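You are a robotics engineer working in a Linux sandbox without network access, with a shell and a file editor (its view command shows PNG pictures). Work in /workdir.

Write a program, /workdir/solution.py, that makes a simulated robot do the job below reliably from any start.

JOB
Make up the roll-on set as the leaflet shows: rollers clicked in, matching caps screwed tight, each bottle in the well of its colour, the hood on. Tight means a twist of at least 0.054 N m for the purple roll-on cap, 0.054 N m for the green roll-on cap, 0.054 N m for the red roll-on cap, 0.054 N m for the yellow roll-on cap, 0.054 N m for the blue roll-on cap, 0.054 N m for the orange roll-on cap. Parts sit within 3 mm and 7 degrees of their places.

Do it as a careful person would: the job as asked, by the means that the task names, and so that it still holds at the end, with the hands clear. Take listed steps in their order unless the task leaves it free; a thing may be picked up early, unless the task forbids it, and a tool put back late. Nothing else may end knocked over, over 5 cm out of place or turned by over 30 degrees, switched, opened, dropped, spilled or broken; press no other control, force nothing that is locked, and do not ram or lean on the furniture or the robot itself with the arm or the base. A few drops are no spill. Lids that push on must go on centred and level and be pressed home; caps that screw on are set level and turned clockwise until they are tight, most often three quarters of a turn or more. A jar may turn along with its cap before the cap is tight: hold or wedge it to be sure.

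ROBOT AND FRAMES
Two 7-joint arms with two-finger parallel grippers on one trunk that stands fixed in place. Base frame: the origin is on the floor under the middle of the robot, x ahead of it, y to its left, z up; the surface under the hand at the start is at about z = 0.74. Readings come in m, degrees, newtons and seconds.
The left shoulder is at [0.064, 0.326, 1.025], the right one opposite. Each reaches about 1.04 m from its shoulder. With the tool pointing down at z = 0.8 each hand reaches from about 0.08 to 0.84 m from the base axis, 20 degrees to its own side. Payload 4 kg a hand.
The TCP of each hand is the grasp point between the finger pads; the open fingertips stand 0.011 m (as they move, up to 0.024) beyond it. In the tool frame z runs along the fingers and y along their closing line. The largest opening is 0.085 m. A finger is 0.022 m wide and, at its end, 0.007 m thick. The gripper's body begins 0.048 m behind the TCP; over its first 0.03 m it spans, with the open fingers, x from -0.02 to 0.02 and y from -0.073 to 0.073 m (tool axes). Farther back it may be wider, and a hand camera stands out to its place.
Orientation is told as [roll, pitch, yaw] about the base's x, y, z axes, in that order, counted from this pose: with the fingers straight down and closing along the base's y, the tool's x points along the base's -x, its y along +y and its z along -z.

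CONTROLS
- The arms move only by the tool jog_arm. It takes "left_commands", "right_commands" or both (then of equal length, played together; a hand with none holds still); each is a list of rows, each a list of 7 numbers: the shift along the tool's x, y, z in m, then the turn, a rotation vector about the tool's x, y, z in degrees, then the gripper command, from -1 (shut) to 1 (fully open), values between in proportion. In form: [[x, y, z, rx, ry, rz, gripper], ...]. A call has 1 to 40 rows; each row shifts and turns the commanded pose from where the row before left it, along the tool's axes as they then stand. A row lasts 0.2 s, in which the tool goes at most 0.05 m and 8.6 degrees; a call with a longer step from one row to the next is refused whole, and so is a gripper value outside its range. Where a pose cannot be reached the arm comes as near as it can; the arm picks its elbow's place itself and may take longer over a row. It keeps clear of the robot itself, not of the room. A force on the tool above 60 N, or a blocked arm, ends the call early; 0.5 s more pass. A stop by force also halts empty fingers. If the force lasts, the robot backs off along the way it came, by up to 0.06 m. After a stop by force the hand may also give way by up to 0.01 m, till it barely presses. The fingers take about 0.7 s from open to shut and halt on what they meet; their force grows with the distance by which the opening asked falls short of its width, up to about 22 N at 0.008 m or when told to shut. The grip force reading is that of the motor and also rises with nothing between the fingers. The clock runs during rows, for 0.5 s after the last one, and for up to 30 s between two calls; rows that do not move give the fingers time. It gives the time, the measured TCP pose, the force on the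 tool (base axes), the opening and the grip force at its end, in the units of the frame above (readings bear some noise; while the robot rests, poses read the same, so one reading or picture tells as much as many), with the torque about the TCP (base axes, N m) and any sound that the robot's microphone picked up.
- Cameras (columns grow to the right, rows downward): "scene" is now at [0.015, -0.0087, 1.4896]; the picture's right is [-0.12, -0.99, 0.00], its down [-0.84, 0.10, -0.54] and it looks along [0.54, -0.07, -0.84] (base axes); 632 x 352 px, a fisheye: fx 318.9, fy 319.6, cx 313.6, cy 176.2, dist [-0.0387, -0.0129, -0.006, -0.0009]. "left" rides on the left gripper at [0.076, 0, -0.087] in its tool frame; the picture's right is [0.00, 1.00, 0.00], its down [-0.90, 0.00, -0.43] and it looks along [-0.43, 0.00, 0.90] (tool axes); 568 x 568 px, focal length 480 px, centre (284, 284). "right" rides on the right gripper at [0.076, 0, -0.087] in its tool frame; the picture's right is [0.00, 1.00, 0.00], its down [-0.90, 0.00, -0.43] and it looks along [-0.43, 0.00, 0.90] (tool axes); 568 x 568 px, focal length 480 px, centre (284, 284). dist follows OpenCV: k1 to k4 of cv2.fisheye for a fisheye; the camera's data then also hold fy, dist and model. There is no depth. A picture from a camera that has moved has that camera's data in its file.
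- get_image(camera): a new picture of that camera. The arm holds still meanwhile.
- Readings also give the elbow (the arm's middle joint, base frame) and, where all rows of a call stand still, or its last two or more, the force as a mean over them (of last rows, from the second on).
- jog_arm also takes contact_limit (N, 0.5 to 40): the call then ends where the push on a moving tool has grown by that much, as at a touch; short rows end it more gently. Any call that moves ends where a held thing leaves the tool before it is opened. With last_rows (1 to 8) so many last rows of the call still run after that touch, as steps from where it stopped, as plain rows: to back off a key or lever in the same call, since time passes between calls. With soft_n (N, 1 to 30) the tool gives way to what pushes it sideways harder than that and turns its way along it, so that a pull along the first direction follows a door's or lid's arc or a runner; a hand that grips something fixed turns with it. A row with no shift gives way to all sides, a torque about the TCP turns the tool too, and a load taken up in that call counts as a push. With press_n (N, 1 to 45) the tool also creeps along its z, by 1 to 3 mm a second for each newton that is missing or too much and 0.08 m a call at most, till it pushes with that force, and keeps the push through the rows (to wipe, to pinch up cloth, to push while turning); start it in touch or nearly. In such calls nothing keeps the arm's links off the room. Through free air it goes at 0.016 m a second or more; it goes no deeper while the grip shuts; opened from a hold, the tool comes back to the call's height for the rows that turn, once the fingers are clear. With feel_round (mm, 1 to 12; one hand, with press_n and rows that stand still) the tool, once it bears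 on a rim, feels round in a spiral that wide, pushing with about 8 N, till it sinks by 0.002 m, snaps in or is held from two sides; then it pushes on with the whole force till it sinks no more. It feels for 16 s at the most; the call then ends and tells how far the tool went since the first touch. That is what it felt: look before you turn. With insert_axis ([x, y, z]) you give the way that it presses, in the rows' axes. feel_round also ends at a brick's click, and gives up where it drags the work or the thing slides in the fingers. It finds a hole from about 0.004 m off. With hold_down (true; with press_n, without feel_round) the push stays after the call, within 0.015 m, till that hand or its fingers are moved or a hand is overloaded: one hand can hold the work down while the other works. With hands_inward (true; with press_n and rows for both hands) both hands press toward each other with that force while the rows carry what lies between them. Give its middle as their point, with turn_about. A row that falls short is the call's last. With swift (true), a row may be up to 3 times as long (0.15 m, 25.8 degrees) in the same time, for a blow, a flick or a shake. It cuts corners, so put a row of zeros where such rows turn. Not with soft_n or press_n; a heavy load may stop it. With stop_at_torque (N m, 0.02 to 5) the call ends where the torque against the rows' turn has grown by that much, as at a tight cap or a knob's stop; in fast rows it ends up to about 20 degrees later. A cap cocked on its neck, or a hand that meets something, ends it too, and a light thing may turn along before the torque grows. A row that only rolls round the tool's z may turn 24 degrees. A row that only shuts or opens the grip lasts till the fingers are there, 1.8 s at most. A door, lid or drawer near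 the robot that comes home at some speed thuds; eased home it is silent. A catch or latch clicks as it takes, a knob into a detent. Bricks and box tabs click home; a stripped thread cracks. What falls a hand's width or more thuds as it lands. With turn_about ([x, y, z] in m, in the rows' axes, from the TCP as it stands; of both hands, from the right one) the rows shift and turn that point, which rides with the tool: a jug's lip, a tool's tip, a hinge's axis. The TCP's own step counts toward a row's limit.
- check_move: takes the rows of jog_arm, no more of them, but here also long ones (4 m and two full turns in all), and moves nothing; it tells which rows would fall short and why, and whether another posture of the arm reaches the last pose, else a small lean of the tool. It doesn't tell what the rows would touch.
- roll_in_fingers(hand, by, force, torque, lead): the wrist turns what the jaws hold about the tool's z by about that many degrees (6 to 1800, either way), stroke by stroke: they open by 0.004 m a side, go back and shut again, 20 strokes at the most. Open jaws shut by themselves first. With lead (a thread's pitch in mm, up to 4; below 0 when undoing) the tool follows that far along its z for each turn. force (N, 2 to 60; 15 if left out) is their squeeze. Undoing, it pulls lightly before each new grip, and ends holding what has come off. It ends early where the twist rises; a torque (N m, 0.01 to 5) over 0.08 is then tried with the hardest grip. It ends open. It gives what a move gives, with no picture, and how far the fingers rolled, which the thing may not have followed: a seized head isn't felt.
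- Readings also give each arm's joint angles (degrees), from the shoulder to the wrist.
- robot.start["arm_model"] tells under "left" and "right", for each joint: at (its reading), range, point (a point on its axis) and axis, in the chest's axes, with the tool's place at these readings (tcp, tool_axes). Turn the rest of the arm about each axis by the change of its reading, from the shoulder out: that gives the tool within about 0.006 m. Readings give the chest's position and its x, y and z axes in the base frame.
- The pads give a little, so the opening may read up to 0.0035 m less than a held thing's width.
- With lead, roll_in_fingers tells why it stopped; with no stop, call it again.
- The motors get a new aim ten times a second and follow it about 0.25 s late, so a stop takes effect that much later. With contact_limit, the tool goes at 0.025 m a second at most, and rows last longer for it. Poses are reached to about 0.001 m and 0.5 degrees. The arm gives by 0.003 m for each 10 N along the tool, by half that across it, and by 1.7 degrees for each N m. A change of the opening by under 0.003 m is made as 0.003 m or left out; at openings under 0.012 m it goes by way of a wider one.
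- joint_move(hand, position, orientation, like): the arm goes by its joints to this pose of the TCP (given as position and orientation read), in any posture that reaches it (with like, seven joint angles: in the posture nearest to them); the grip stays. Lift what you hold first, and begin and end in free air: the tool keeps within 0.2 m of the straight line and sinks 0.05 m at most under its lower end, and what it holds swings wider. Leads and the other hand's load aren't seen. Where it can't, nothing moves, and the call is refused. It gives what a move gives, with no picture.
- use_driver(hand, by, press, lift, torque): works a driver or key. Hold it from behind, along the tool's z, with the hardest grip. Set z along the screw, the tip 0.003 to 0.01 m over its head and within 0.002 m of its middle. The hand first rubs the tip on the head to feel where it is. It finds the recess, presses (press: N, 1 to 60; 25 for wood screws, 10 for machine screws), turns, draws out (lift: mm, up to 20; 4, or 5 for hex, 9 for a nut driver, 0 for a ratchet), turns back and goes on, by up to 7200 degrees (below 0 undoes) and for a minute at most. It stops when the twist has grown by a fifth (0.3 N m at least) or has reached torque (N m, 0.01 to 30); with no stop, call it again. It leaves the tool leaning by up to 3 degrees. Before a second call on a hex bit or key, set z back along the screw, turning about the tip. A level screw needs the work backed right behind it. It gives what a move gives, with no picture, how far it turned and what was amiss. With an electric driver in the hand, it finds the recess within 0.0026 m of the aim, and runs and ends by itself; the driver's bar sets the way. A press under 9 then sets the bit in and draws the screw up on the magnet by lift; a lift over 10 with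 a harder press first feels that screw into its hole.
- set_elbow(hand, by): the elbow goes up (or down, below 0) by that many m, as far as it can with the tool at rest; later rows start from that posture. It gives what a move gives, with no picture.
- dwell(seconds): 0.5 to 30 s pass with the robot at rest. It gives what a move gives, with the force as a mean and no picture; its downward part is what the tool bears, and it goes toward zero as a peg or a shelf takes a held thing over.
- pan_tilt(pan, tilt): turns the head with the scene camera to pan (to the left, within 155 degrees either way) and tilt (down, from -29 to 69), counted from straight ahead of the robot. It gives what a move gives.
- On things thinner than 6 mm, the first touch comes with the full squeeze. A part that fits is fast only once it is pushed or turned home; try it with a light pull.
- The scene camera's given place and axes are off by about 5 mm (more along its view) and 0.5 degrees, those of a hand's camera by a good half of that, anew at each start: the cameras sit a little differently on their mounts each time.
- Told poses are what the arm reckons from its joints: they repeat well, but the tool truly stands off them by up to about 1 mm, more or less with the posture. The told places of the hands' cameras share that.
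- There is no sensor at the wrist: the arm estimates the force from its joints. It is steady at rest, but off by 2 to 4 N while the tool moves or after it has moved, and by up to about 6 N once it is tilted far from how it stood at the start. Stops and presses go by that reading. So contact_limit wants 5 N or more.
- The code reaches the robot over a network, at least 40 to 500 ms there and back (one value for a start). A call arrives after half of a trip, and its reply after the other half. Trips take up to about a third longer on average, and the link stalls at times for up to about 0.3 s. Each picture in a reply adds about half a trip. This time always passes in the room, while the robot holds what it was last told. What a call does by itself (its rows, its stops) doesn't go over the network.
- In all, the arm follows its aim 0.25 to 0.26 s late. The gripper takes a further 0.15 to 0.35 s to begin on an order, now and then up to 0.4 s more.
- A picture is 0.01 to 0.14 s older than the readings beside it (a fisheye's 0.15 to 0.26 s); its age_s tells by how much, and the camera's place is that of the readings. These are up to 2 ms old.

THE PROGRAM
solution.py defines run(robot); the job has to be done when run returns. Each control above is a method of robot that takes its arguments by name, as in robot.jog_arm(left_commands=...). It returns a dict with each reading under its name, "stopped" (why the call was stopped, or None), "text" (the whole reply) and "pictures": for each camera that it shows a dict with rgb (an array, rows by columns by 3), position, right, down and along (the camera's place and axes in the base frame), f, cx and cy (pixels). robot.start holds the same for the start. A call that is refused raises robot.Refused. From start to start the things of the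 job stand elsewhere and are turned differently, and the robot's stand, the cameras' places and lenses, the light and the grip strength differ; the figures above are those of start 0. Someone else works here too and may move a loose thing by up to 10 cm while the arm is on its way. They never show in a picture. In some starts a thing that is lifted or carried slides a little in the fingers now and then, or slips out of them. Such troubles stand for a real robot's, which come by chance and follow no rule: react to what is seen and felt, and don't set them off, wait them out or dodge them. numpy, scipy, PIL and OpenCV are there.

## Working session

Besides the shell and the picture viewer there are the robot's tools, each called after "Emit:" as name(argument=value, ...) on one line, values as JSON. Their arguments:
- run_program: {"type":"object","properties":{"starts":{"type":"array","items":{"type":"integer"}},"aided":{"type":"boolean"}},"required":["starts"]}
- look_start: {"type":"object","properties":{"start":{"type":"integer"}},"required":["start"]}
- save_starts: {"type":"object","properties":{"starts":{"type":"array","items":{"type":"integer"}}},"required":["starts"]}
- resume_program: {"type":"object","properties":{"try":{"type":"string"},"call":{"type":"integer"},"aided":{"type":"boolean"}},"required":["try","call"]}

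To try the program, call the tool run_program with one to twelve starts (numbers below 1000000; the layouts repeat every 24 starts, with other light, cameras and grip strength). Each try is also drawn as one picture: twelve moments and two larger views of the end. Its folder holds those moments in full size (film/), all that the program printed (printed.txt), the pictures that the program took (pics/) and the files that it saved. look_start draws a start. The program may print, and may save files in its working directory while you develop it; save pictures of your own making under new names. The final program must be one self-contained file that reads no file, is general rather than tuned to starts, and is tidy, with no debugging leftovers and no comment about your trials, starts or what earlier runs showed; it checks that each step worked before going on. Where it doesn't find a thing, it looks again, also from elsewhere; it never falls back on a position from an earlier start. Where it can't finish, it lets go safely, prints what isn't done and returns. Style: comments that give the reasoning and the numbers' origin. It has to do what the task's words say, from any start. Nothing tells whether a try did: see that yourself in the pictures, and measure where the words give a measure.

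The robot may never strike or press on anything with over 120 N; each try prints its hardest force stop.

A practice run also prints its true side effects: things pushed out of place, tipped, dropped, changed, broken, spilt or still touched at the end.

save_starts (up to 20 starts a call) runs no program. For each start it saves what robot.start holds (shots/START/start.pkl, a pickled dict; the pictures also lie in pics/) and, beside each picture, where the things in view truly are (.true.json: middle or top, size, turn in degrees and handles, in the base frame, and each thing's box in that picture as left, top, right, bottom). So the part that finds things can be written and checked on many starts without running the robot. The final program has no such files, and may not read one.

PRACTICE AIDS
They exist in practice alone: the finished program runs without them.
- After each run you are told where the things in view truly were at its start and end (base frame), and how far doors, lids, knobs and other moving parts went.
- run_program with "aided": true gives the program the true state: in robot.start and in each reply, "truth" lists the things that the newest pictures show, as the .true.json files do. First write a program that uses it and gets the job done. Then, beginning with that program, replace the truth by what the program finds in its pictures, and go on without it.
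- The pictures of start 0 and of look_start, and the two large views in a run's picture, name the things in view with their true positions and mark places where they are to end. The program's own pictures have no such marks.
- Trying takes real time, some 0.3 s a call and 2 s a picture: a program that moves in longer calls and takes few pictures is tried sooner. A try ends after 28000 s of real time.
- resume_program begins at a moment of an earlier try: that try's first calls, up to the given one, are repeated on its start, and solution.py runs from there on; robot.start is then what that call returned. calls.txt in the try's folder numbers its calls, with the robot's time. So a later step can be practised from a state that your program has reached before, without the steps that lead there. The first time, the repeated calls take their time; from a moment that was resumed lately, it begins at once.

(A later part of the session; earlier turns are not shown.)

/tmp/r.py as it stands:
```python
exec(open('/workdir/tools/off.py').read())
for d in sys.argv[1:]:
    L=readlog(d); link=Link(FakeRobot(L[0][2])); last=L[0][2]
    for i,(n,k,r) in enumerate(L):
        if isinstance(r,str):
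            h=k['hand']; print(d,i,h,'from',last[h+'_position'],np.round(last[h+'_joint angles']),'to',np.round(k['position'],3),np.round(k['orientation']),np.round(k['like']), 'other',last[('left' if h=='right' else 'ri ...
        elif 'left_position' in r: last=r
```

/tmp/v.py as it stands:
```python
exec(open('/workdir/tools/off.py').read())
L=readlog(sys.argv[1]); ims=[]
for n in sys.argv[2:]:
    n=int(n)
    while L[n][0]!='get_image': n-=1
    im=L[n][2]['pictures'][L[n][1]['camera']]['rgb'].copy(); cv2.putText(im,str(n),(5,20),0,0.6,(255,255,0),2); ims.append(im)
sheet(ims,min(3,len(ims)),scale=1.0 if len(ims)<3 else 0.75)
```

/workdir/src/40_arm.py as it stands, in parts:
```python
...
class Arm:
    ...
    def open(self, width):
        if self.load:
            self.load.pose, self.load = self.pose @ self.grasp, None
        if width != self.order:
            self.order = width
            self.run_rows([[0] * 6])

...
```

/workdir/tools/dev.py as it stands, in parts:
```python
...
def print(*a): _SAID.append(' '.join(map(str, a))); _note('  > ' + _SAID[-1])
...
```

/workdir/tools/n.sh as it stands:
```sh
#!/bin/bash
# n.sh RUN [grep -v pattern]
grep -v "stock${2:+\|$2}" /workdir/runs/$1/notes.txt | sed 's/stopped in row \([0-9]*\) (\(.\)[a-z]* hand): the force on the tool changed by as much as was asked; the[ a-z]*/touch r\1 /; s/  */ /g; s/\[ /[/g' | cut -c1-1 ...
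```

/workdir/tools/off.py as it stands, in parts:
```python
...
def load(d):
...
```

Emit:
run_program(starts=[0,2,5,6,9,10], aided=true)

```text
start 0: the program ran to its end; ended at 1374 s after 638 calls; force stops 0; side effects: none; picture: runs/021_start0/film.png
truly, at the start (base frame, m): dark wooden plinth middle [0.635, 0.033, 0.747], turned -80.0 degrees; bamboo well block middle [0.381, -0.014, 0.755], turned 92.0 degrees; purple lavender roll-on bottle middle [0.491, 0.045, 0.771], turned -160.0 degrees; green tea tree roll-on bottle middle [0.746, 0.183, 0.771], turned 131.0 degrees; red rosehip roll-on bottle middle [0.657, 0.281, 0.771], turned -136.0 degrees; yellow chamomile roll-on bottle middle [0.559, -0.008, 0.771], turned -81.0 degrees; blue juniper roll-on bottle middle [0.515, 0.149, 0.771], turned 110.0 degrees; orange neroli roll-on bottle middle [0.714, 0.243, 0.771], turned 38.0 degrees; clear display hood middle [0.748, 0.01, 0.794], turned -94.0 degrees; white roller insert middle [0.764, -0.155, 0.747], turned 47.0 degrees; white roller insert middle [0.674, -0.119, 0.746], turned -174.0 degrees; white roller insert middle [0.609, -0.114, 0.746], turned 29.0 degrees; white roller insert middle [0.39, -0.17, 0.746], turned 80.0 degrees; white roller insert middle [0.784, -0.239, 0.746], turned 87.0 degrees; white roller insert middle [0.493, 0.091, 0.747], turned -102.0 degrees; purple roll-on cap middle [0.457, -0.225, 0.75], turned 156.0 degrees
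truly, at the end (base frame, m): dark wooden plinth middle [0.635, 0.033, 0.747], turned -80.0 degrees; bamboo well block middle [0.381, -0.014, 0.755], turned 92.0 degrees; purple lavender roll-on bottle middle [0.491, 0.045, 0.771], turned -160.0 degrees; green tea tree roll-on bottle middle [0.746, 0.183, 0.771], turned 131.0 degrees; red rosehip roll-on bottle middle [0.657, 0.281, 0.771], turned -136.0 degrees; yellow chamomile roll-on bottle middle [0.559, -0.008, 0.771], turned -81.0 degrees; blue juniper roll-on bottle middle [0.515, 0.149, 0.771], turned 110.0 degrees; orange neroli roll-on bottle middle [0.714, 0.243, 0.771], turned 38.0 degrees; clear display hood middle [0.748, 0.01, 0.794], turned -94.0 degrees; white roller insert middle [0.764, -0.155, 0.747], turned 47.0 degrees; white roller insert middle [0.674, -0.119, 0.746], turned -174.0 degrees; purple roll-on cap middle [0.457, -0.225, 0.75], turned 156.0 degrees; green roll-on cap middle [0.627, 0.221, 0.75], turned -141.0 degrees; red roll-on cap middle [0.497, 0.312, 0.75], turned -44.0 degrees; yellow roll-on cap middle [0.497, -0.043, 0.75], turned 127.0 degrees; blue roll-on cap middle [0.365, -0.278, 0.75], turned -46.0 degrees
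calls 638 | no clear way for the right hand; looking | no clear way for the right hand; looking | no clear way for the right hand; looking | no clear way for the right hand; looking | no clear way for the right hand; looking | no clear way for the right hand; looking | not done: fit the block

start 2: the program ran to its end; ended at 2539 s after 1300 calls; force stops 0; side effects: none; picture: runs/021_start2/film.png
truly, at the start (base frame, m): dark wooden plinth middle [0.675, -0.04, 0.747], turned -90.0 degrees; bamboo well block middle [0.605, 0.019, 0.755], turned -91.0 degrees; purple lavender roll-on bottle middle [0.711, 0.113, 0.771], turned -72.0 degrees; green tea tree roll-on bottle middle [0.653, 0.236, 0.771], turned 44.0 degrees; red rosehip roll-on bottle middle [0.577, 0.257, 0.771], turned 70.0 degrees; yellow chamomile roll-on bottle middle [0.673, 0.309, 0.771], turned -148.0 degrees; blue juniper roll-on bottle middle [0.582, 0.367, 0.771], turned 161.0 degrees; orange neroli roll-on bottle middle [0.61, 0.19, 0.771], turned -41.0 degrees; clear display hood middle [0.765, -0.054, 0.794], turned -100.0 degrees; white roller insert middle [0.699, -0.39, 0.746], turned 61.0 degrees; white roller insert middle [0.789, -0.25, 0.746], turned -86.0 degrees; white roller insert middle [0.508, -0.098, 0.746], turned -56.0 degrees; white roller insert middle [0.541, -0.266, 0.746], turned 107.0 degrees; white roller insert middle [0.593, -0.134, 0.746], turned -42.0 degrees; white roller insert middle [0.531, -0.152, 0.746], turned 170.0 degrees; purple roll-on cap middle [0.583, -0.332, 0.75], turned 18.0 degrees
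truly, at the end (base frame, m): dark wooden plinth middle [0.676, -0.04, 0.747], turned -90.0 degrees; bamboo well block middle [0.677, -0.041, 0.762], turned -90.0 degrees; purple lavender roll-on bottle middle [0.677, 0.047, 0.788], turned 16.0 degrees; green tea tree roll-on bottle middle [0.677, 0.012, 0.788], turned 126.0 degrees; red rosehip roll-on bottle middle [0.676, -0.023, 0.788], turned 160.0 degrees; yellow chamomile roll-on bottle middle [0.677, -0.058, 0.788], turned 152.0 degrees; blue juniper roll-on bottle middle [0.676, -0.093, 0.788], turned 101.0 degrees; orange neroli roll-on bottle middle [0.676, -0.129, 0.788], turned -147.0 degrees; clear display hood middle [0.765, -0.054, 0.794], turned -100.0 degrees; purple roll-on cap middle [0.677, 0.047, 0.822], turned -177.0 degrees; green roll-on cap middle [0.677, 0.012, 0.827], turned 175.0 degrees; red roll-on cap middle [0.676, -0.023, 0.827], turned 178.0 degrees; yellow roll-on cap middle [0.677, -0.058, 0.827], turned -160.0 degrees; blue roll-on cap middle [0.676, -0.093, 0.827], turned 179.0 degrees; orange roll-on cap middle [0.676, -0.129, 0.827], turned 171.0 degrees; white neck ring middle [0.595, -0.445, 0.756], turned -90.0 degrees
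calls 1300 | the right hand does not get at the set;  | the right hand does not get at the set;  | the right hand does not get at the set;  | the right hand does not get at the set;  | the right hand does not get at the set;  | the right hand does not get at the set;  | not done: tighten the green cap

start 5: the program ran to its end; ended at 2673 s after 1469 calls; force stops 0; side effects: none; picture: runs/021_start5/film.png
truly, at the start (base frame, m): dark wooden plinth middle [0.629, 0.002, 0.747], turned -90.0 degrees; bamboo well block middle [0.426, 0.034, 0.755], turned 175.0 degrees; purple lavender roll-on bottle middle [0.57, 0.381, 0.771], turned 156.0 degrees; green tea tree roll-on bottle middle [0.497, 0.285, 0.771], turned 10.0 degrees; red rosehip roll-on bottle middle [0.6, 0.157, 0.771], turned 57.0 degrees; yellow chamomile roll-on bottle middle [0.65, 0.215, 0.771], turned -163.0 degrees; blue juniper roll-on bottle middle [0.412, 0.206, 0.771], turned 173.0 degrees; orange neroli roll-on bottle middle [0.622, 0.279, 0.771], turned 101.0 degrees; clear display hood middle [0.736, -0.02, 0.794], turned -81.0 degrees; white roller insert middle [0.685, -0.305, 0.746], turned 99.0 degrees; white roller insert middle [0.451, -0.134, 0.746], turned 149.0 degrees; white roller insert middle [0.543, -0.037, 0.746], turned -112.0 degrees; white roller insert middle [0.655, -0.342, 0.746], turned 54.0 degrees; white roller insert middle [0.697, -0.196, 0.746], turned 27.0 degrees; purple roll-on cap middle [0.535, -0.099, 0.75], turned -96.0 degrees; green roll-on cap middle [0.611, 0.405, 0.75], turned 89.0 degrees
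truly, at the end (base frame, m): dark wooden plinth middle [0.631, 0.001, 0.747], turned -90.0 degrees; bamboo well block middle [0.632, 0.001, 0.762], turned -90.0 degrees; purple lavender roll-on bottle middle [0.631, 0.089, 0.788], turned -113.0 degrees; green tea tree roll-on bottle middle [0.631, 0.054, 0.788], turned 104.0 degrees; red rosehip roll-on bottle middle [0.632, 0.018, 0.788], turned 147.0 degrees; yellow chamomile roll-on bottle middle [0.632, -0.016, 0.788], turned -74.0 degrees; blue juniper roll-on bottle middle [0.632, -0.052, 0.788], turned -98.0 degrees; orange neroli roll-on bottle middle [0.633, -0.086, 0.788], turned -169.0 degrees; clear display hood middle [0.736, -0.02, 0.794], turned -81.0 degrees; purple roll-on cap middle [0.631, 0.089, 0.822], turned -177.0 degrees; green roll-on cap middle [0.631, 0.054, 0.827], turned -174.0 degrees; red roll-on cap middle [0.632, 0.018, 0.827], turned -167.0 degrees; yellow roll-on cap middle [0.632, -0.016, 0.827], turned -180.0 degrees; blue roll-on cap middle [0.632, -0.052, 0.827], turned 180.0 degrees; orange roll-on cap middle [0.633, -0.086, 0.827], turned -178.0 degrees; black spray button middle [0.522, -0.52, 0.746], turned -90.0 degrees
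calls 1469 | the fingers did not get the roller; look | the right hand does not get at the set;  | the right hand does not get at the set;  | the right hand does not get at the set;  | the right hand does not get at the set;  | the right hand does not get at the set;  | not done: tighten the green cap

start 6: the program ran to its end; ended at 2913 s after 1694 calls; force stops 0; side effects: none; picture: runs/021_start6/film.png
truly, at the start (base frame, m): dark wooden plinth middle [0.734, -0.067, 0.747], turned -91.0 degrees; bamboo well block middle [0.539, -0.098, 0.755], turned -155.0 degrees; purple lavender roll-on bottle middle [0.846, 0.126, 0.771], turned -168.0 degrees; green tea tree roll-on bottle middle [0.606, 0.151, 0.771], turned 118.0 degrees; red rosehip roll-on bottle middle [0.56, 0.054, 0.771], turned 176.0 degrees; yellow chamomile roll-on bottle middle [0.641, 0.272, 0.771], turned -145.0 degrees; blue juniper roll-on bottle middle [0.5, 0.264, 0.771], turned -115.0 degrees; orange neroli roll-on bottle middle [0.616, -0.01, 0.771], turned -178.0 degrees; clear display hood middle [0.832, -0.12, 0.794], turned -88.0 degrees; white roller insert middle [0.646, -0.282, 0.747], turned 128.0 degrees; white roller insert middle [0.648, -0.342, 0.746], turned -122.0 degrees; white roller insert middle [0.524, -0.278, 0.746], turned 168.0 degrees; white roller insert middle [0.621, -0.442, 0.746], turned -50.0 degrees; white roller insert middle [0.627, -0.192, 0.746], turned -12.0 degrees; white roller insert middle [0.755, -0.223, 0.746], turned -14.0 degrees; purple roll-on cap middle [0.56, -0.326, 0.75], turned -134.0 degrees
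truly, at the end (base frame, m): dark wooden plinth middle [0.735, -0.066, 0.747], turned -91.0 degrees; bamboo well block middle [0.736, -0.065, 0.762], turned -91.0 degrees; purple lavender roll-on bottle middle [0.737, 0.022, 0.788], turned -152.0 degrees; green tea tree roll-on bottle middle [0.736, -0.013, 0.788], turned 123.0 degrees; red rosehip roll-on bottle middle [0.736, -0.048, 0.788], turned -179.0 degrees; yellow chamomile roll-on bottle middle [0.736, -0.082, 0.788], turned -139.0 degrees; blue juniper roll-on bottle middle [0.734, -0.118, 0.788], turned -125.0 degrees; orange neroli roll-on bottle middle [0.734, -0.153, 0.788], turned -89.0 degrees; clear display hood middle [0.441, -0.44, 0.794], turned 89.0 degrees; purple roll-on cap middle [0.737, 0.022, 0.827], turned 168.0 degrees; green roll-on cap middle [0.736, -0.013, 0.827], turned -180.0 degrees; red roll-on cap middle [0.736, -0.048, 0.827], turned 178.0 degrees; yellow roll-on cap middle [0.714, -0.215, 0.75], turned -148.0 degrees; blue roll-on cap middle [0.637, -0.386, 0.75], turned 172.0 degrees; orange roll-on cap middle [0.661, 0.107, 0.75], turned -55.0 degrees; white neck ring middle [0.645, -0.495, 0.756], turned -90.0 degrees
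calls 1694 | the fingers did not get the block; looki | the yellow cap does not go in; looking a | the yellow cap does not go in; looking a | the yellow cap does not go in; looking a | the yellow cap does not go in; looking a | the yellow cap does not go in; looking a | not done: fit the yellow cap

start 9: the program ran to its end; ended at 2374 s after 1274 calls; force stops 0; side effects: none; picture: runs/021_start9/film.png
truly, at the start (base frame, m): dark wooden plinth middle [0.626, -0.159, 0.747], turned -87.0 degrees; bamboo well block middle [0.475, 0.045, 0.755], turned 176.0 degrees; purple lavender roll-on bottle middle [0.726, -0.123, 0.771], turned 121.0 degrees; green tea tree roll-on bottle middle [0.743, 0.099, 0.771], turned 149.0 degrees; red rosehip roll-on bottle middle [0.644, 0.103, 0.771], turned -143.0 degrees; yellow chamomile roll-on bottle middle [0.533, -0.104, 0.771], turned -41.0 degrees; blue juniper roll-on bottle middle [0.689, 0.067, 0.771], turned 147.0 degrees; orange neroli roll-on bottle middle [0.746, -0.007, 0.771], turned -83.0 degrees; clear display hood middle [0.407, -0.252, 0.794], turned -87.0 degrees; white roller insert middle [0.753, -0.222, 0.746], turned 123.0 degrees; white roller insert middle [0.714, -0.065, 0.746], turned 123.0 degrees; white roller insert middle [0.751, -0.315, 0.746], turned -170.0 degrees; white roller insert middle [0.465, -0.021, 0.746], turned 124.0 degrees; white roller insert middle [0.709, -0.278, 0.746], turned 82.0 degrees; purple roll-on cap middle [0.696, -0.229, 0.75], turned 102.0 degrees; green roll-on cap middle [0.492, 0.156, 0.75], turned -81.0 degrees
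truly, at the end (base frame, m): dark wooden plinth middle [0.625, -0.161, 0.747], turned -87.0 degrees; bamboo well block middle [0.625, -0.161, 0.762], turned -87.0 degrees; purple lavender roll-on bottle middle [0.621, -0.074, 0.788], turned -146.0 degrees; green tea tree roll-on bottle middle [0.623, -0.109, 0.788], turned 106.0 degrees; red rosehip roll-on bottle middle [0.625, -0.144, 0.788], turned -120.0 degrees; yellow chamomile roll-on bottle middle [0.442, -0.004, 0.75], turned 95.0 degrees; blue juniper roll-on bottle middle [0.628, -0.213, 0.788], turned -109.0 degrees; orange neroli roll-on bottle middle [0.631, -0.249, 0.788], turned 35.0 degrees; clear display hood middle [0.402, -0.285, 0.794], turned -87.0 degrees; white roller insert middle [0.623, -0.109, 0.821], turned -168.0 degrees; white roller insert middle [0.714, -0.065, 0.746], turned 123.0 degrees; white roller insert middle [0.488, -0.004, 0.747], turned -90.0 degrees; white roller insert middle [0.625, -0.144, 0.821], turned 134.0 degrees; white roller insert middle [0.733, -0.37, 0.746], turned 176.0 degrees; purple roll-on cap middle [0.696, -0.229, 0.75], turned 102.0 degrees; green roll-on cap middle [0.492, 0.156, 0.75], turned -81.0 degrees
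calls 1274 | the right hand has no room to look; look | the roller does not go in; looking again | the set is not where it was; looking aga | the set is not where it was; looking aga | the set is not where it was; looking aga | the set is not where it was; looking aga | not done: fit the yellow roller

start 10: the program ran to its end; ended at 2512 s after 1451 calls; force stops 1, the hardest at 68 N; side effects: none; picture: runs/021_start10/film.png
truly, at the start (base frame, m): dark wooden plinth middle [0.625, -0.09, 0.747], turned -90.0 degrees; bamboo well block middle [0.525, -0.09, 0.755], turned -90.0 degrees; purple lavender roll-on bottle middle [0.764, 0.15, 0.771], turned 81.0 degrees; green tea tree roll-on bottle middle [0.387, 0.221, 0.771], turned -139.0 degrees; red rosehip roll-on bottle middle [0.599, 0.201, 0.771], turned 25.0 degrees; yellow chamomile roll-on bottle middle [0.379, 0.012, 0.771], turned -26.0 degrees; blue juniper roll-on bottle middle [0.684, -0.072, 0.771], turned -7.0 degrees; orange neroli roll-on bottle middle [0.454, -0.029, 0.771], turned 35.0 degrees; clear display hood middle [0.735, -0.09, 0.794], turned -90.0 degrees; white roller insert middle [0.571, -0.111, 0.746], turned 95.0 degrees; white roller insert middle [0.706, -0.262, 0.746], turned 65.0 degrees; white roller insert middle [0.403, -0.104, 0.746], turned -5.0 degrees; white roller insert middle [0.58, -0.243, 0.746], turned -141.0 degrees; white roller insert middle [0.669, -0.444, 0.746], turned 61.0 degrees; purple roll-on cap middle [0.447, -0.107, 0.75], turned -22.0 degrees; green roll-on cap middle [0.473, 0.026, 0.75], turned -89.0 degrees
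truly, at the end (base frame, m): dark wooden plinth middle [0.626, -0.091, 0.747], turned -90.0 degrees; bamboo well block middle [0.627, -0.091, 0.762], turned -90.0 degrees; purple lavender roll-on bottle middle [0.626, -0.004, 0.788], turned -100.0 degrees; green tea tree roll-on bottle middle [0.626, -0.039, 0.788], turned -49.0 degrees; red rosehip roll-on bottle middle [0.626, -0.074, 0.788], turned 116.0 degrees; yellow chamomile roll-on bottle middle [0.627, -0.109, 0.788], turned 63.0 degrees; blue juniper roll-on bottle middle [0.627, -0.143, 0.788], turned 82.0 degrees; orange neroli roll-on bottle middle [0.627, -0.179, 0.788], turned 126.0 degrees; clear display hood middle [0.735, -0.09, 0.794], turned -90.0 degrees; white roller insert middle [0.627, -0.109, 0.821], turned -163.0 degrees; white roller insert middle [0.626, -0.039, 0.821], turned 179.0 degrees; white roller insert middle [0.626, -0.004, 0.821], turned -162.0 degrees; purple roll-on cap middle [0.447, -0.107, 0.75], turned -22.0 degrees; green roll-on cap middle [0.473, 0.026, 0.75], turned -89.0 degrees; red roll-on cap middle [0.713, 0.282, 0.75], turned -55.0 degrees; yellow roll-on cap middle [0.536, -0.241, 0.75], turned 83.0 degrees
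calls 1451 | the block does not go in; looking again | the right hand has no room to look; look | no clear way for the right hand; looking | no clear way for the right hand; looking | no clear way for the right hand; looking | no clear way for the right hand; looking | not done: fit the purple cap
```

```bash
cd /workdir; tools/n.sh 021_start0 | head -8; echo; tools/n.sh 021_start2 | sed -n '/fit cap orange/,$p' | head -32; echo; grep -h "table \[" runs/021*/notes.txt | awk '{printf "%s/%s ", $3,$5}'
```

```text
survey (call 0, t=0, real 0, cpu 1)
fit block None (call 100, t=259, real 353, cpu 83)
 !! [105] joint_move was refused: it found no way there; nothing moved
 !! [108] joint_move was refused: it found no way there; nothing moved
 !! [113] joint_move was refused: it found no way there; nothing moved
 !! [116] joint_move was refused: it found no way there; nothing moved
 !! [118] joint_move was refused: it found no way there; nothing moved
 !! [121] joint_move was refused: it found no way there; nothing moved

fit cap orange (call 843, t=1593, real 1244, cpu 116)
 locate [848] orange cap contrast 0.66 err [0.5 -0.2 -0.1] h 0 tilt 90
 plan orange cap (0.463,-0.035) right (0, -12, 0) cost 0.1
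 locate [857] orange cap contrast 0.78 err [0.6 -0.2 -0.5] h 0 tilt 90
 [864 jog_arm] touch r6 =0.7653 F=[0.9, 0.1, 2.1] 
 [865 jog_arm] touch r4 =0.7653 F=[0.7, 0.3, 2.2] 
 table [865] 0.0 (vision -0.3)
 inhand [868] w=0.0201 c0 0.38 c 0.42 shift [0.2 0. -0.2] spin -1.4 | err [-0.6 -0. -0.2] h -89 tilt 90
 align [877] moved [0.6 0.2] yaw 0.00 contrast 0.62 err [0.4 -0.8 0. ] tilt 0
 inhand [879] w=0.0196 c0 0.19 c 0.70 shift [1.1 0. -3.1] spin 6.4 | err [1.9 -0.7 0.9] tilt 0
 lowered [883] [0.4 -0.5 -0.1]
tighten cap purple (call 885, t=1672, real 1296, cpu 120)
 align [892] moved [0.5 -0.5] yaw 0.00 contrast 0.79 err [0.9 -0.3 0. ] tilt 0
 align [906] moved [-0.6 -0.6] yaw 0.00 contrast 0.61 err [-0.7 -0.9 -1. ] tilt 0
 [914 roll_in_fingers] the twist at the wrist rose to the torque asked for z=0.8478 F=[0.9, 0.8, 1.7] 341.0
 [915 roll_in_fingers] the twist at the wrist rose to the torque asked for z=0.8477 F=[1.5, 1.6, 2.1] 2.0
tighten cap green (call 918, t=1801, real 1407, cpu 122)
 !! [918] the right hand does not get at the set
 > the right hand does not get at the set; looking again
survey (call 930, t=1830, real 1421, cpu 122)
tighten cap green (call 1002, t=1957, real 1500, cpu 131)
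 !! [1002] the right hand does not get at the set
 > the right hand does not get at the set; looking again
survey (call 1005, t=1976, real 1509, cpu 131)
tighten cap green (call 1077, t=2107, real 1633, cpu 140)
 !! [1077] the right hand does not get at the set
 > the right hand does not get at the set; looking again
survey (call 1080, t=2125, real 1647, cpu 140)
tighten cap green (call 1151, t=2244, real 1763, cpu 149)
 !! [1151] the right hand does not get at the set
 > the right hand does not get at the set; looking again
survey (call 1154, t=2262, real 1778, cpu 149)

-0.3/0.3) -0.5/0.5) -0.6/0.7) -0.3/0.0) -1.0/0.7) 0.1/-1.2) -0.2/-0.4) -0.5/-0.2) -0.7/-0.0) 0.1/0.4) -0.4/-0.8) 0.9/-0.7) -0.2/0.3) -0.0/0.2) -0.2/0.8) -0.1/0.1) -0.1/0.3) 0.7/0.5) 0.1/-0.2) -0.3/1.1) -0.0/0.3) 0.0/-0.3) -0.3/-1.0) -0.2/-0.4) -0.3/0.0) -0.0/0.5) -0.1/0.0) 0.1/0.7) 0.2/-0.1) 0.1/0.5) -0.2/-0.3) -0.1/0.4) -0.4/-1.3) -0.2/0.2) 0.2/-0.3) 0.2/0.1) -0.2/0.3) -0.3/-0.0) -0.4/0.0) -0.5/-0.3) -0.4/0.2) -0.5/0.1) -0.6/-0.3) -0.3/-0.1) -0.3/0.5) -0.3/-0.9) -0.3/0.1) -0.1/0.2) -0.4/0.9) -0.4/0.3) -0.4/0.1) -0.3/0.2) 0.4/0.6) 0.4/1.3) 0.2/0.5) 0.2/0.5) 0.3/0.7) 0.2/0.3) 0.1/0.8) 0.1/-0.1) 0.3/0.6) -0.5/-0.0) -0.1/0.3) 
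```

```bash
cd /workdir; for s in 5 6 9 10; do echo == $s; tools/n.sh 021_start$s "  >" | grep "!!" | head -9 | tr '\n' ';'; echo; done; tools/n.sh 021_start6 | sed -n '/fit cap yellow/,$p' | head -24
```

```text
== 5
 !! [537] the fingers did not get the roller; !! [635] joint_move was refused: it found no way there; nothing moved; !! [867] joint_move was refused: it found no way there; nothing moved; !! [869] joint_move was refused: it found no way there; nothing moved; !! [870] joint_move was refused: it found no way there; nothing moved; !! [872] joint_move was refused: it found no way there; nothing moved; !! [1090] the right hand does not get at the set; !! [1174] the right hand does not get at the set; !! [1247] the right hand does not get at the set;
== 6
 !! [136] the fingers did not get the block; !! [776] joint_move was refused: it found no way there; nothing moved; !! [948] the yellow cap does not go in; !! [1097] the yellow cap does not go in; !! [1243] the yellow cap does not go in; !! [1390] the yellow cap does not go in; !! [1536] the yellow cap does not go in; !! [1682] the yellow cap does not go in;
== 9
 !! [402] joint_move was refused: it found no way there; nothing moved; !! [448] the right hand has no room to look; !! [696] the roller does not go in; !! [805] joint_move was refused: it found no way there; nothing moved; !! [812] the set is not where it was; !! [814] joint_move was refused: it found no way there; nothing moved; !! [926] the set is not where it was; !! [1035] the set is not where it was; !! [1142] joint_move was refused: it found no way there; nothing moved;
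== 10
 !! [170] the block does not go in; !! [821] the right hand has no room to look; !! [973] joint_move was refused: it found no way there; nothing moved; !! [975] joint_move was refused: it found no way there; nothing moved; !! [978] joint_move was refused: it found no way there; nothing moved; !! [980] joint_move was refused: it found no way there; nothing moved; !! [984] joint_move was refused: it found no way there; nothing moved; !! [987] joint_move was refused: it found no way there; nothing moved; !! [988] joint_move was refused: it found no way there; nothing moved;
fit cap yellow (call 879, t=1564, real 1241, cpu 157)
 locate [888] yellow cap contrast 0.69 err [-0.2 -0.5 -0.2] h 0 tilt 90
 plan yellow cap (0.715,-0.217) right (0, -12, 0) cost 0.1
 locate [895] yellow cap contrast 0.73 err [0.3 -1.2 -0.1] h -180 tilt 90
 [902 jog_arm] touch r7 =0.7649 F=[-1.4, 0.0, 0.9] 
 [903 jog_arm] touch r6 =0.7649 F=[-2.0, -0.9, 1.0] 
 table [903] -0.3 (vision 0.1)
 inhand [906] w=0.0200 c0 0.32 c 0.34 shift [1.6 0. -2.9] spin 4.7 | err [0.4 -1.2 -0.5] h 83 tilt 90
 align [915] moved [-0.1 -0.3] yaw 0.00 contrast 0.72 err [-1.4 -0.7 -0. ] tilt 0
 inhand [917] w=0.0200 c0 0.52 c 0.54 shift [2. 0. -3.3] spin 6.4 | err [-0.8 -36.3 28.9] tilt 0
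 [921 jog_arm] touch r6 =0.8494 F=[-4.9, 1.3, 0.5] 
 [922 jog_arm] touch r4 =0.8497 F=[-4.1, -0.3, 0.8] 
 [927 jog_arm] touch r6 =0.8492 F=[-5.1, 1.8, -0.5] 
 [928 jog_arm] touch r4 =0.8492 F=[-5.0, -0.4, 1.4] 
 [933 jog_arm] touch r6 =0.8495 F=[-4.9, -1.0, 1.0] 
 [934 jog_arm] touch r6 =0.8495 F=[-5.2, 1.5, 0.2] 
 [939 jog_arm] touch r6 =0.8496 F=[-3.8, 2.2, 0.9] 
 [940 jog_arm] touch r4 =0.8495 F=[-4.5, 0.8, 2.7] 
 [945 jog_arm] touch r6 =0.8492 F=[-4.5, -1.2, 2.0] 
 [946 jog_arm] touch r5 =0.8493 F=[-4.3, 0.1, 0.1] 
 !! [948] the yellow cap does not go in
 > the yellow cap does not go in; looking again
survey (call 961, t=1698, real 1332, cpu 160)
fit cap yellow (call 1034, t=1820, real 1412, cpu 173)
```

```bash
cd /workdir; python /tmp/r.py 021_start0 | head -6; python /tmp/r.py 021_start5 021_start6 021_start9 | head -12;  python /tmp/r.py 021_start10 | head -4; python - <<'E'
import pickle
s=pickle.load(open('/workdir/runs/021_start0/log.pkl','rb'))[2]
print(s['arm_model']['right']['range'])
E
```

```text
021_start0 105 right from [0.2827, 0.0075, 0.7816] [ 78.  46. -12. 131. -85. -50.  -3.] to [ 0.282 -0.015  0.841] [  -0.   60. -178.] [ 96.  47.  -3. 133. -96. -62.  -0.] other [0.33, 0.4701, 1.0407]
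021_start0 108 right from [0.2829, 0.0117, 0.8695] [ 93.  40.  -4. 133. -94. -60.  -1.] to [ 0.282 -0.015  0.841] [  -0.   60. -178.] [ 96.  47.  -3. 133. -96. -62.  -0.] other [0.33, 0.4701, 1.0407]
021_start0 113 right from [0.2801, 0.0076, 0.8812] [ 96.  40.  -3. 133. -95. -62.  -1.] to [ 0.282 -0.015  0.841] [  -0.   60. -178.] [ 96.  47.  -3. 133. -96. -62.  -0.] other [0.33, 0.4701, 1.0407]
021_start0 116 right from [0.3563, -0.0495, 0.889] [ 84.  46.  -5. 131. -96. -71.  -2.] to [ 0.282 -0.015  0.841] [  -0.   60. -178.] [ 96.  47.  -3. 133. -96. -62.  -0.] other [0.33, 0.4701, 1.0406]
021_start0 118 right from [0.2751, 0.0498, 1.015] [ 91.  20. -11. 128. -99. -68.  -3.] to [0.216 0.075 0.985] [-44.  44. 150.] [ 100.   21.   -8.  129. -100.  -62.   -1.] other [0.33, 0.4701, 1.0407]
021_start0 121 right from [0.2617, 0.0548, 0.9718] [  92.   24.   -8.  126. -104.  -62.   -7.] to [ 0.282 -0.015  0.841] [  -0.   60. -178.] [ 96.  47.  -3. 133. -96. -62.  -0.] other [0.33, 0.4701, 1.0407]
021_start5 635 right from [0.6837, -0.1791, 0.9499] [  11.   30.   -1.   98.  -17.   16. -118.] to [0.623 0.002 0.941] [-72.  45. 108.] [ 44.  48.  -8. 115. -49. -70. -26.] other [0.33, 0.4696, 1.04]
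021_start5 867 left from [0.8386, 0.0196, 1.2474] [ 24.  45.  41.  38. 104. -60.  41.] to [0.871 0.067 1.349] [-85. -65.  72.] [30. 34. 20. 60. 50. -0. 93.] other [0.33, -0.4704, 1.0403]
021_start5 869 left from [0.8036, 0.0308, 1.505] [ 27.  30.  33.  48.  81. -34.  64.] to [0.794 0.06  1.199] [-40. -53.  39.] [ 33.  30.  12.  69.  29.  24. 114.] other [0.3301, -0.4704, 1.0403]
021_start5 870 left from [0.8036, 0.0308, 1.505] [ 27.  30.  33.  48.  81. -34.  64.] to [0.869 0.098 1.412] [-97. -60.  83.] [28. 32. 21. 57. 51. -3. 88.] other [0.3301, -0.4704, 1.0403]
021_start5 872 left from [0.8425, 0.1568, 1.5894] [ 24.  31.  32.  44.  60. -12.  78.] to [0.792 0.108 1.068] [-21. -38.  34.] [ 30.  39.  13.  62.  13.  41. 124.] other [0.3301, -0.4703, 1.0403]
021_start6 776 right from [0.7212, -0.1362, 0.9254] [ 12.  37.  -2.  89. -17.  18. -92.] to [0.741 0.096 0.973] [-82.  57.  99.] [ 40.  60. -15.  83. -50. -68.   4.] other [0.3301, 0.4699, 1.0402]
021_start9 402 right from [0.7784, 0.0021, 0.9057] [  20.   52.   -1.   62.  -19.   33. -118.] to [0.607 0.072 0.869] [-64.  34. 110.] [ 51.  54.  -6. 104. -59. -60. -30.] other [0.33, 0.47, 1.04]
021_start9 805 left from [0.5288, -0.2683, 0.8794] [ 39.  53.  -9.  67. -28.  34. -10.] to [ 0.566 -0.233  0.887] [  34.   60. -156.] [ 56.  57. -15.  85. -70. -55.  28.] other [0.3302, -0.4701, 1.04]
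021_start9 814 left from [0.5917, -0.3792, 0.9415] [ 54.  59. -10.  67. -59. -24.  21.] to [ 0.517 -0.137  0.86 ] [ 19.  -6. 169.] [ 35.  54.  -4.  59. -18.  66. -20.] other [0.3302, -0.4701, 1.04]
021_start9 1142 left from [0.5113, -0.2871, 0.8852] [ 41.  54.  -9.  64. -26.  38. -13.] to [ 0.563 -0.251  0.886] [  37.   58. -155.] [ 57.  57. -14.  84. -69. -53.  26.] other [0.3299, -0.4693, 1.0405]
021_start9 1152 left from [0.579, -0.3988, 0.9577] [ 55.  58. -10.  66. -59. -22.  21.] to [ 0.507 -0.156  0.874] [ 17.  -6. 168.] [ 37.  54.  -4.  55. -16.  68. -23.] other [0.3299, -0.4693, 1.0405]
021_start10 973 right from [0.3406, -0.2456, 0.7611] [  30.   40.   -9.  127.   45.   36. -108.] to [ 0.384 -0.082  0.851] [  0.  60. 158.] [ 109.   56.   45.  124.   52.   30. -148.] other [0.3301, 0.4712, 1.0395]
021_start10 975 right from [0.3726, -0.2053, 0.7936] [  50.   36.    5.  126.   46.   34. -116.] to [ 0.384 -0.11   0.834] [  3.  49. 156.] [  96.   47.   36.  125.   51.   31. -141.] other [0.3306, 0.4702, 1.0395]
021_start10 978 right from [0.3797, -0.0661, 0.8867] [  97.   32.   37.  126.   51.   31. -142.] to [ 0.384 -0.082  0.851] [  0.  60. 158.] [ 109.   56.   45.  124.   52.   30. -148.] other [0.3307, 0.4702, 1.0395]
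021_start10 980 right from [0.4183, -0.0687, 0.8508] [  87.   36.   37.  124.   49.   21. -143.] to [ 0.415 -0.084  0.809] [-10.  45. 142.] [  93.   51.   40.  122.   50.   20. -148.] other [0.3308, 0.4701, 1.0395]
[[-175.0, 175.0], [-126.0, 126.0], [-175.0, 175.0], [2.0, 145.0], [-175.0, 175.0], [-117.0, 117.0], [-175.0, 175.0]]Exception ignored on flushing sys.stdout:
BrokenPipeError: [Errno 32] Broken pipe
Exception ignored on flushing sys.stdout:
BrokenPipeError: [Errno 32] Broken pipe
```

```bash
cd /workdir; tools/n.sh 021_start9 "  >\|inhand" | sed -n '/\[448\]/,$p' | grep -v "table\|heard\|locate" | head -52 | cut -c1-110; tools/n.sh 021_start10 "  >" | grep -B3 -A2 "60 N\|above\|force on the tool" | head -20
```

```text
 !! [448] the right hand has no room to look
survey (call 458, t=870, real 759, cpu 105)
fit roller red (call 530, t=985, real 845, cpu 122)
 plan roller (0.468,-0.019) left (0, -20, 0) cost 1.2
 [547 jog_arm] touch r7 =0.7663 F=[-0.4, 0.9, -1.1] 
 [548 jog_arm] touch r4 =0.7664 F=[-0.3, 0.9, -1.2] 
 align [560] moved [-0.3 -0.7] yaw 0.00 contrast 0.72 err [-0.3 0.1 -0. ] tilt 0
 [566 jog_arm] touch r7 =0.8370 F=[2.2, 0.5, 0.1] 
 [567 jog_arm] touch r5 =0.8367 F=[3.1, 0.8, -1.1] 
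 [572 jog_arm] touch r6 =0.8373 F=[1.6, 0.6, -2.2] 
 [573 jog_arm] touch r5 =0.8372 F=[1.4, -0.1, -1.6] 
 [578 jog_arm] touch r7 =0.8350 F=[3.6, 1.5, -2.2] 
 [579 jog_arm] touch r5 =0.8346 F=[3.6, 1.6, -1.9] 
 [584 jog_arm] touch r8 =0.8347 F=[2.2, 2.0, -1.8] 
 [585 jog_arm] touch r5 =0.8345 F=[1.9, 1.6, -1.2] 
 [590 jog_arm] touch r9 =0.8338 F=[1.2, 2.2, -1.4] 
 lowered [590] [0.2 -0.3 4.1]
press roller red (call 592, t=1102, real 927, cpu 126)
fit roller yellow (call 602, t=1118, real 938, cpu 126)
 plan ASIDE (0.48,0.00) roller (0.751,-0.316) right (180, 0, 0) cost 6.0
 [622 jog_arm] touch r7 =0.7643 F=[0.9, 0.2, 1.1] 
 [623 jog_arm] touch r5 =0.7642 F=[0.9, 0.3, 1.2] 
fit roller yellow (call 636, t=1193, real 985, cpu 131)
 plan roller (0.483,0.001) right (0, -20, 0) cost 0.9
 [650 jog_arm] touch r7 =0.7665 F=[-0.2, -0.5, 1.9] 
 [651 jog_arm] touch r5 =0.7665 F=[-0.1, -0.3, 2.0] 
 align [663] moved [0.4 0.1] yaw 0.00 contrast 0.66 err [0.2 0.3 -0. ] tilt 0
 [669 jog_arm] touch r6 =0.8365 F=[1.9, 0.1, 2.0] 
 [670 jog_arm] touch r4 =0.8364 F=[1.9, 0.4, 1.3] 
 [675 jog_arm] touch r5 =0.8363 F=[1.2, 0.2, 1.0] 
 [676 jog_arm] touch r4 =0.8363 F=[1.5, 0.4, 0.2] 
 [681 jog_arm] touch r5 =0.8362 F=[0.2, -0.3, -0.2] 
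 [682 jog_arm] touch r5 =0.8357 F=[1.0, -0.3, 0.8] 
 [687 jog_arm] touch r6 =0.8354 F=[0.5, 0.2, 2.2] 
 [688 jog_arm] touch r4 =0.8349 F=[0.6, 0.6, 1.0] 
 [693 jog_arm] touch r6 =0.8347 F=[0.5, -0.2, 1.2] 
 [694 jog_arm] touch r4 =0.8345 F=[0.3, -0.1, 2.1] 
 !! [696] the roller does not go in
survey (call 708, t=1312, real 1081, cpu 134)
fit roller yellow (call 781, t=1434, real 1163, cpu 151)
 plan roller (0.487,-0.003) left (0, -20, 0) cost 1.6
 [797 jog_arm] touch r8 =0.7664 F=[0.3, 1.6, 0.0] 
 [798 jog_arm] touch r4 =0.7664 F=[0.1, 1.7, 0.0] 
 !! [805] joint_move was refused: it found no way there; nothing moved
 !! [812] the set is not where it was
 !! [814] joint_move was refused: it found no way there; nothing moved
survey (call 826, t=1539, real 1221, cpu 154)
fit roller yellow (call 898, t=1649, real 1300, cpu 174)
 plan roller (0.486,-0.004) left (0, -20, 0) cost 1.2
 [914 jog_arm] touch r6 =0.7663 F=[0.7, 1.3, -1.0] 
 [915 jog_arm] touch r4 =0.7663 F=[0.7, 1.3, -1.0] 
 !! [926] the set is not where it was
press roller orange (call 954, t=1670, real 1316, cpu 178)
 [963 jog_arm] touch r21 ['heard: snap'] z=0.8429 F=[1.2, -0.7, 1.1] 
fit cap purple (call 965, t=1686, real 1327, cpu 178)
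 [972 joint_move] stopped (right hand): the force on the tool passed its limit at 68 N (the readings are fro z=0.7611 F=[-0.1, 3.4, 7.0] 
 !! [973] joint_move was refused: it found no way there; nothing moved
 !! [975] joint_move was refused: it found no way there; nothing moved
```

```bash
cd /workdir; tools/n.sh 021_start9 | sed -n '/fit roller red (call 530/,$p' | grep "inhand\|locate\|table" | head -8;  tools/n.sh 021_start9 | grep -B4 "\[448\]" | cut -c1-120; python /tmp/v.py 021_start9 551 562 654 665 801 812
```

```text
 locate [540] roller contrast 0.60 err [0.5 -0.7 0.1] tilt 90
 table [548] 0.2 (vision 0.5)
 inhand [551] w=0.0129 c0 0.14 c 0.03 shift [-3.8 0. -1.8] spin 8.1 | err [0.4 -0.8 0.8] tilt 90
 inhand [562] w=0.0129 c0 0.17 c 0.15 shift [-0.7 -0. 0.7] spin 3.8 | err [-0. -0.5 1.3] tilt 0
 locate [615] roller contrast 0.77 err [-0.9 -0.3 1.4] tilt 90
 table [623] 0.3 (vision 0.7)
 inhand [626] w=0.0129 c0 0.05 c 0.17 shift [-1.7 -0. 1.6] spin -3.8 | err [-0.7 -0.5 -0.1] tilt 90
 locate [643] roller contrast 0.49 err [0.3 0.7 -0.1] tilt 90
 [443 jog_arm] touch r6 =0.7664 F=[-0.2, -1.1, 2.5] 
 [444 jog_arm] touch r5 =0.7664 F=[-0.1, -1.3, 2.6] 
 table [444] 0.2 (vision 0.5)
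 inhand [447] w=0.0129 c0 0.14 c 0.08 shift [-3.1 0. -2.6] spin 10.3 | err [1.1 -0.1 -0.1] tilt 90
 !! [448] the right hand has no room to look
```

View /tmp/m.png

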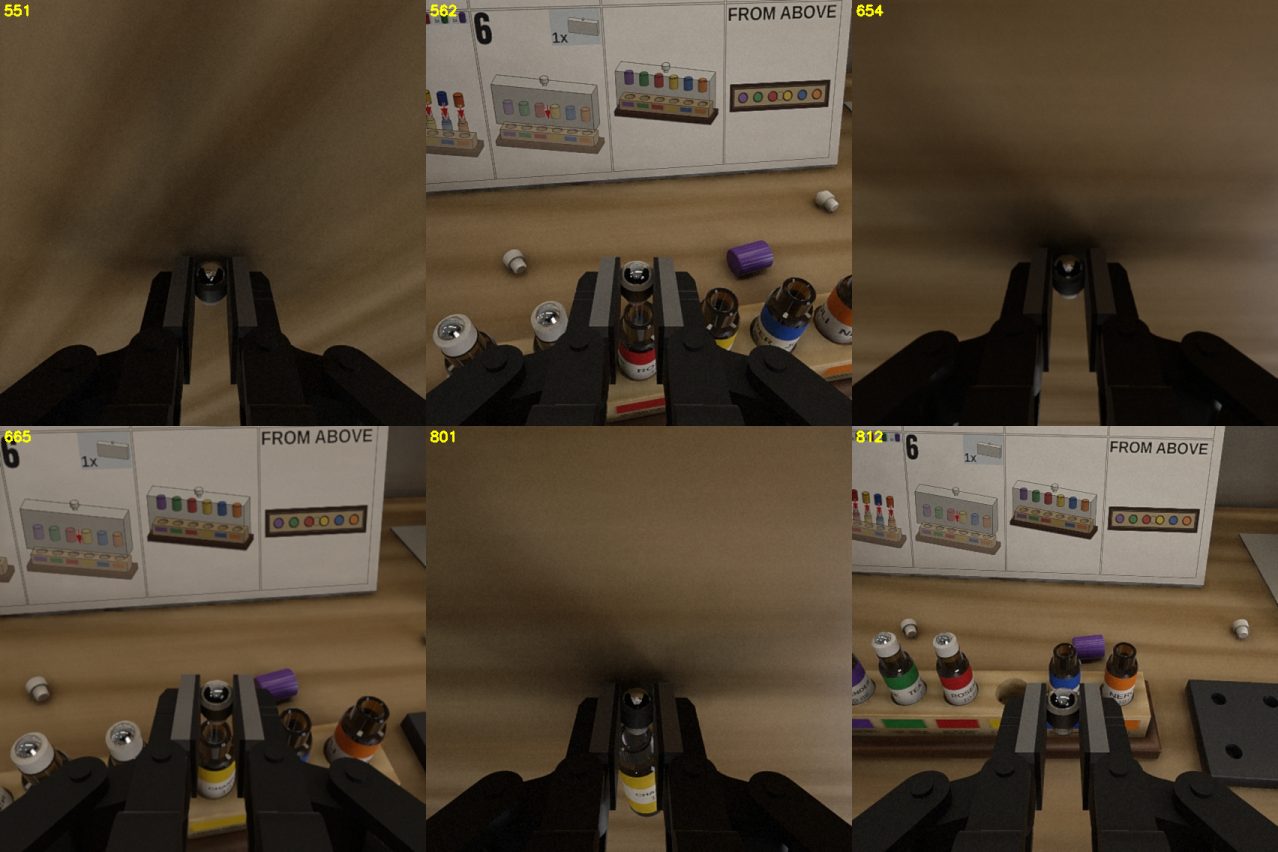

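```bash
cd /workdir; tools/n.sh 021_start6 | grep -B3 -A8 "did not get the block" | head -16 | cut -c1-130; tools/n.sh 021_start5 | grep -B6 -A8 "\[537\]" | cut -c1-130;  tools/n.sh 021_start10 | grep -B14 "\[170\]" | cut -c1-130 | head -7; python /tmp/v.py 021_start6 888 906 917
```

```text
 plan block (0.538,-0.099) right (180, 10, 0) cost 0.7
 locate [128] block contrast 0.71 err [-0.4 -0.4 1.1] yaw -0.1 tilt 0
 [131 jog_arm] touch r6 =0.7896 F=[-2.1, 1.7, -1.0] 
 !! [136] the fingers did not get the block
 > the fingers did not get the block; looking again
survey (call 141, t=358, real 399, cpu 87)
fit block None (call 212, t=472, real 506, cpu 117)
 locate [219] block contrast 0.52 err [1.8 -4.9 1. ] yaw -2.4 tilt 0
 align [226] moved [-0. 0.5] yaw -0.02 contrast 0.62 err [-0.2 0.7 0. ] yaw -0.1 tilt 0
 plan block (0.474,-0.113) right (180, 10, 0) cost 2.8
 locate [232] block contrast 0.73 err [-0. 0.5 1.3] yaw -0.3 tilt 0
 inhand [240] w=0.0380 c0 0.45 c 0.50 shift [0.4 0. -0.4] spin 1.7 | err [-0.1 -0.4 1.3] yaw -0.2 tilt 0
 inhand [249] w=0.0380 c0 0.42 c 0.51 shift [0.5 0. -0.2] spin 1.2 | err [0.2 0.5 1.1] yaw -0.2 tilt 0
fit roller blue (call 518, t=924, real 844, cpu 113)
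 plan roller (0.685,-0.306) right (0, -12, 0) cost 0.2
 locate [527] roller contrast 0.59 err [-0.9 -0.3 0.7] tilt 90
 [534 jog_arm] touch r7 =0.7656 F=[-0.5, -0.1, 2.7] 
 [535 jog_arm] touch r5 =0.7656 F=[-0.6, -0.2, 2.6] 
 table [535] -0.1 (vision 0.0)
 !! [537] the fingers did not get the roller
 > the fingers did not get the roller; looking again
survey (call 542, t=968, real 869, cpu 114)
fit roller blue (call 614, t=1084, real 951, cpu 131)
 plan roller (0.594,-0.329) right (0, -5, 0) cost 1.5
 locate [620] roller contrast 0.65 err [-0.8 -0.8 0.3] tilt 90
 [627 jog_arm] touch r7 =0.7648 F=[1.0, -0.3, -0.2] 
 [628 jog_arm] touch r5 =0.7648 F=[1.1, -0.1, -0.4] 
 table [628] 0.1 (vision 0.7)
 plan block (0.524,-0.090) right (180, 20, 0) cost 2.8
 locate [121] block contrast 0.66 err [-1. -0.2 0.6] yaw -0.1 tilt 0
 inhand [129] w=0.0381 c0 0.35 c 0.39 shift [0.6 0. -1.1] spin 1.3 | err [-1.2 -0.1 0.7] yaw 0.1 tilt 0
 inhand [139] w=0.0381 c0 0.29 c 0.40 shift [-0.2 -0. 1.4] spin 1.0 | err [-0.4 0.5 2.8] yaw -0.4 tilt 0
 [143 jog_arm] touch r8 =0.7897 F=[-1.9, -1.2, 0.5] 
 [144 jog_arm] touch r4 =0.7897 F=[-2.1, -1.2, 0.6] 
 [149 jog_arm] touch r7 =0.7897 F=[-2.4, -1.0, 0.4] 
```

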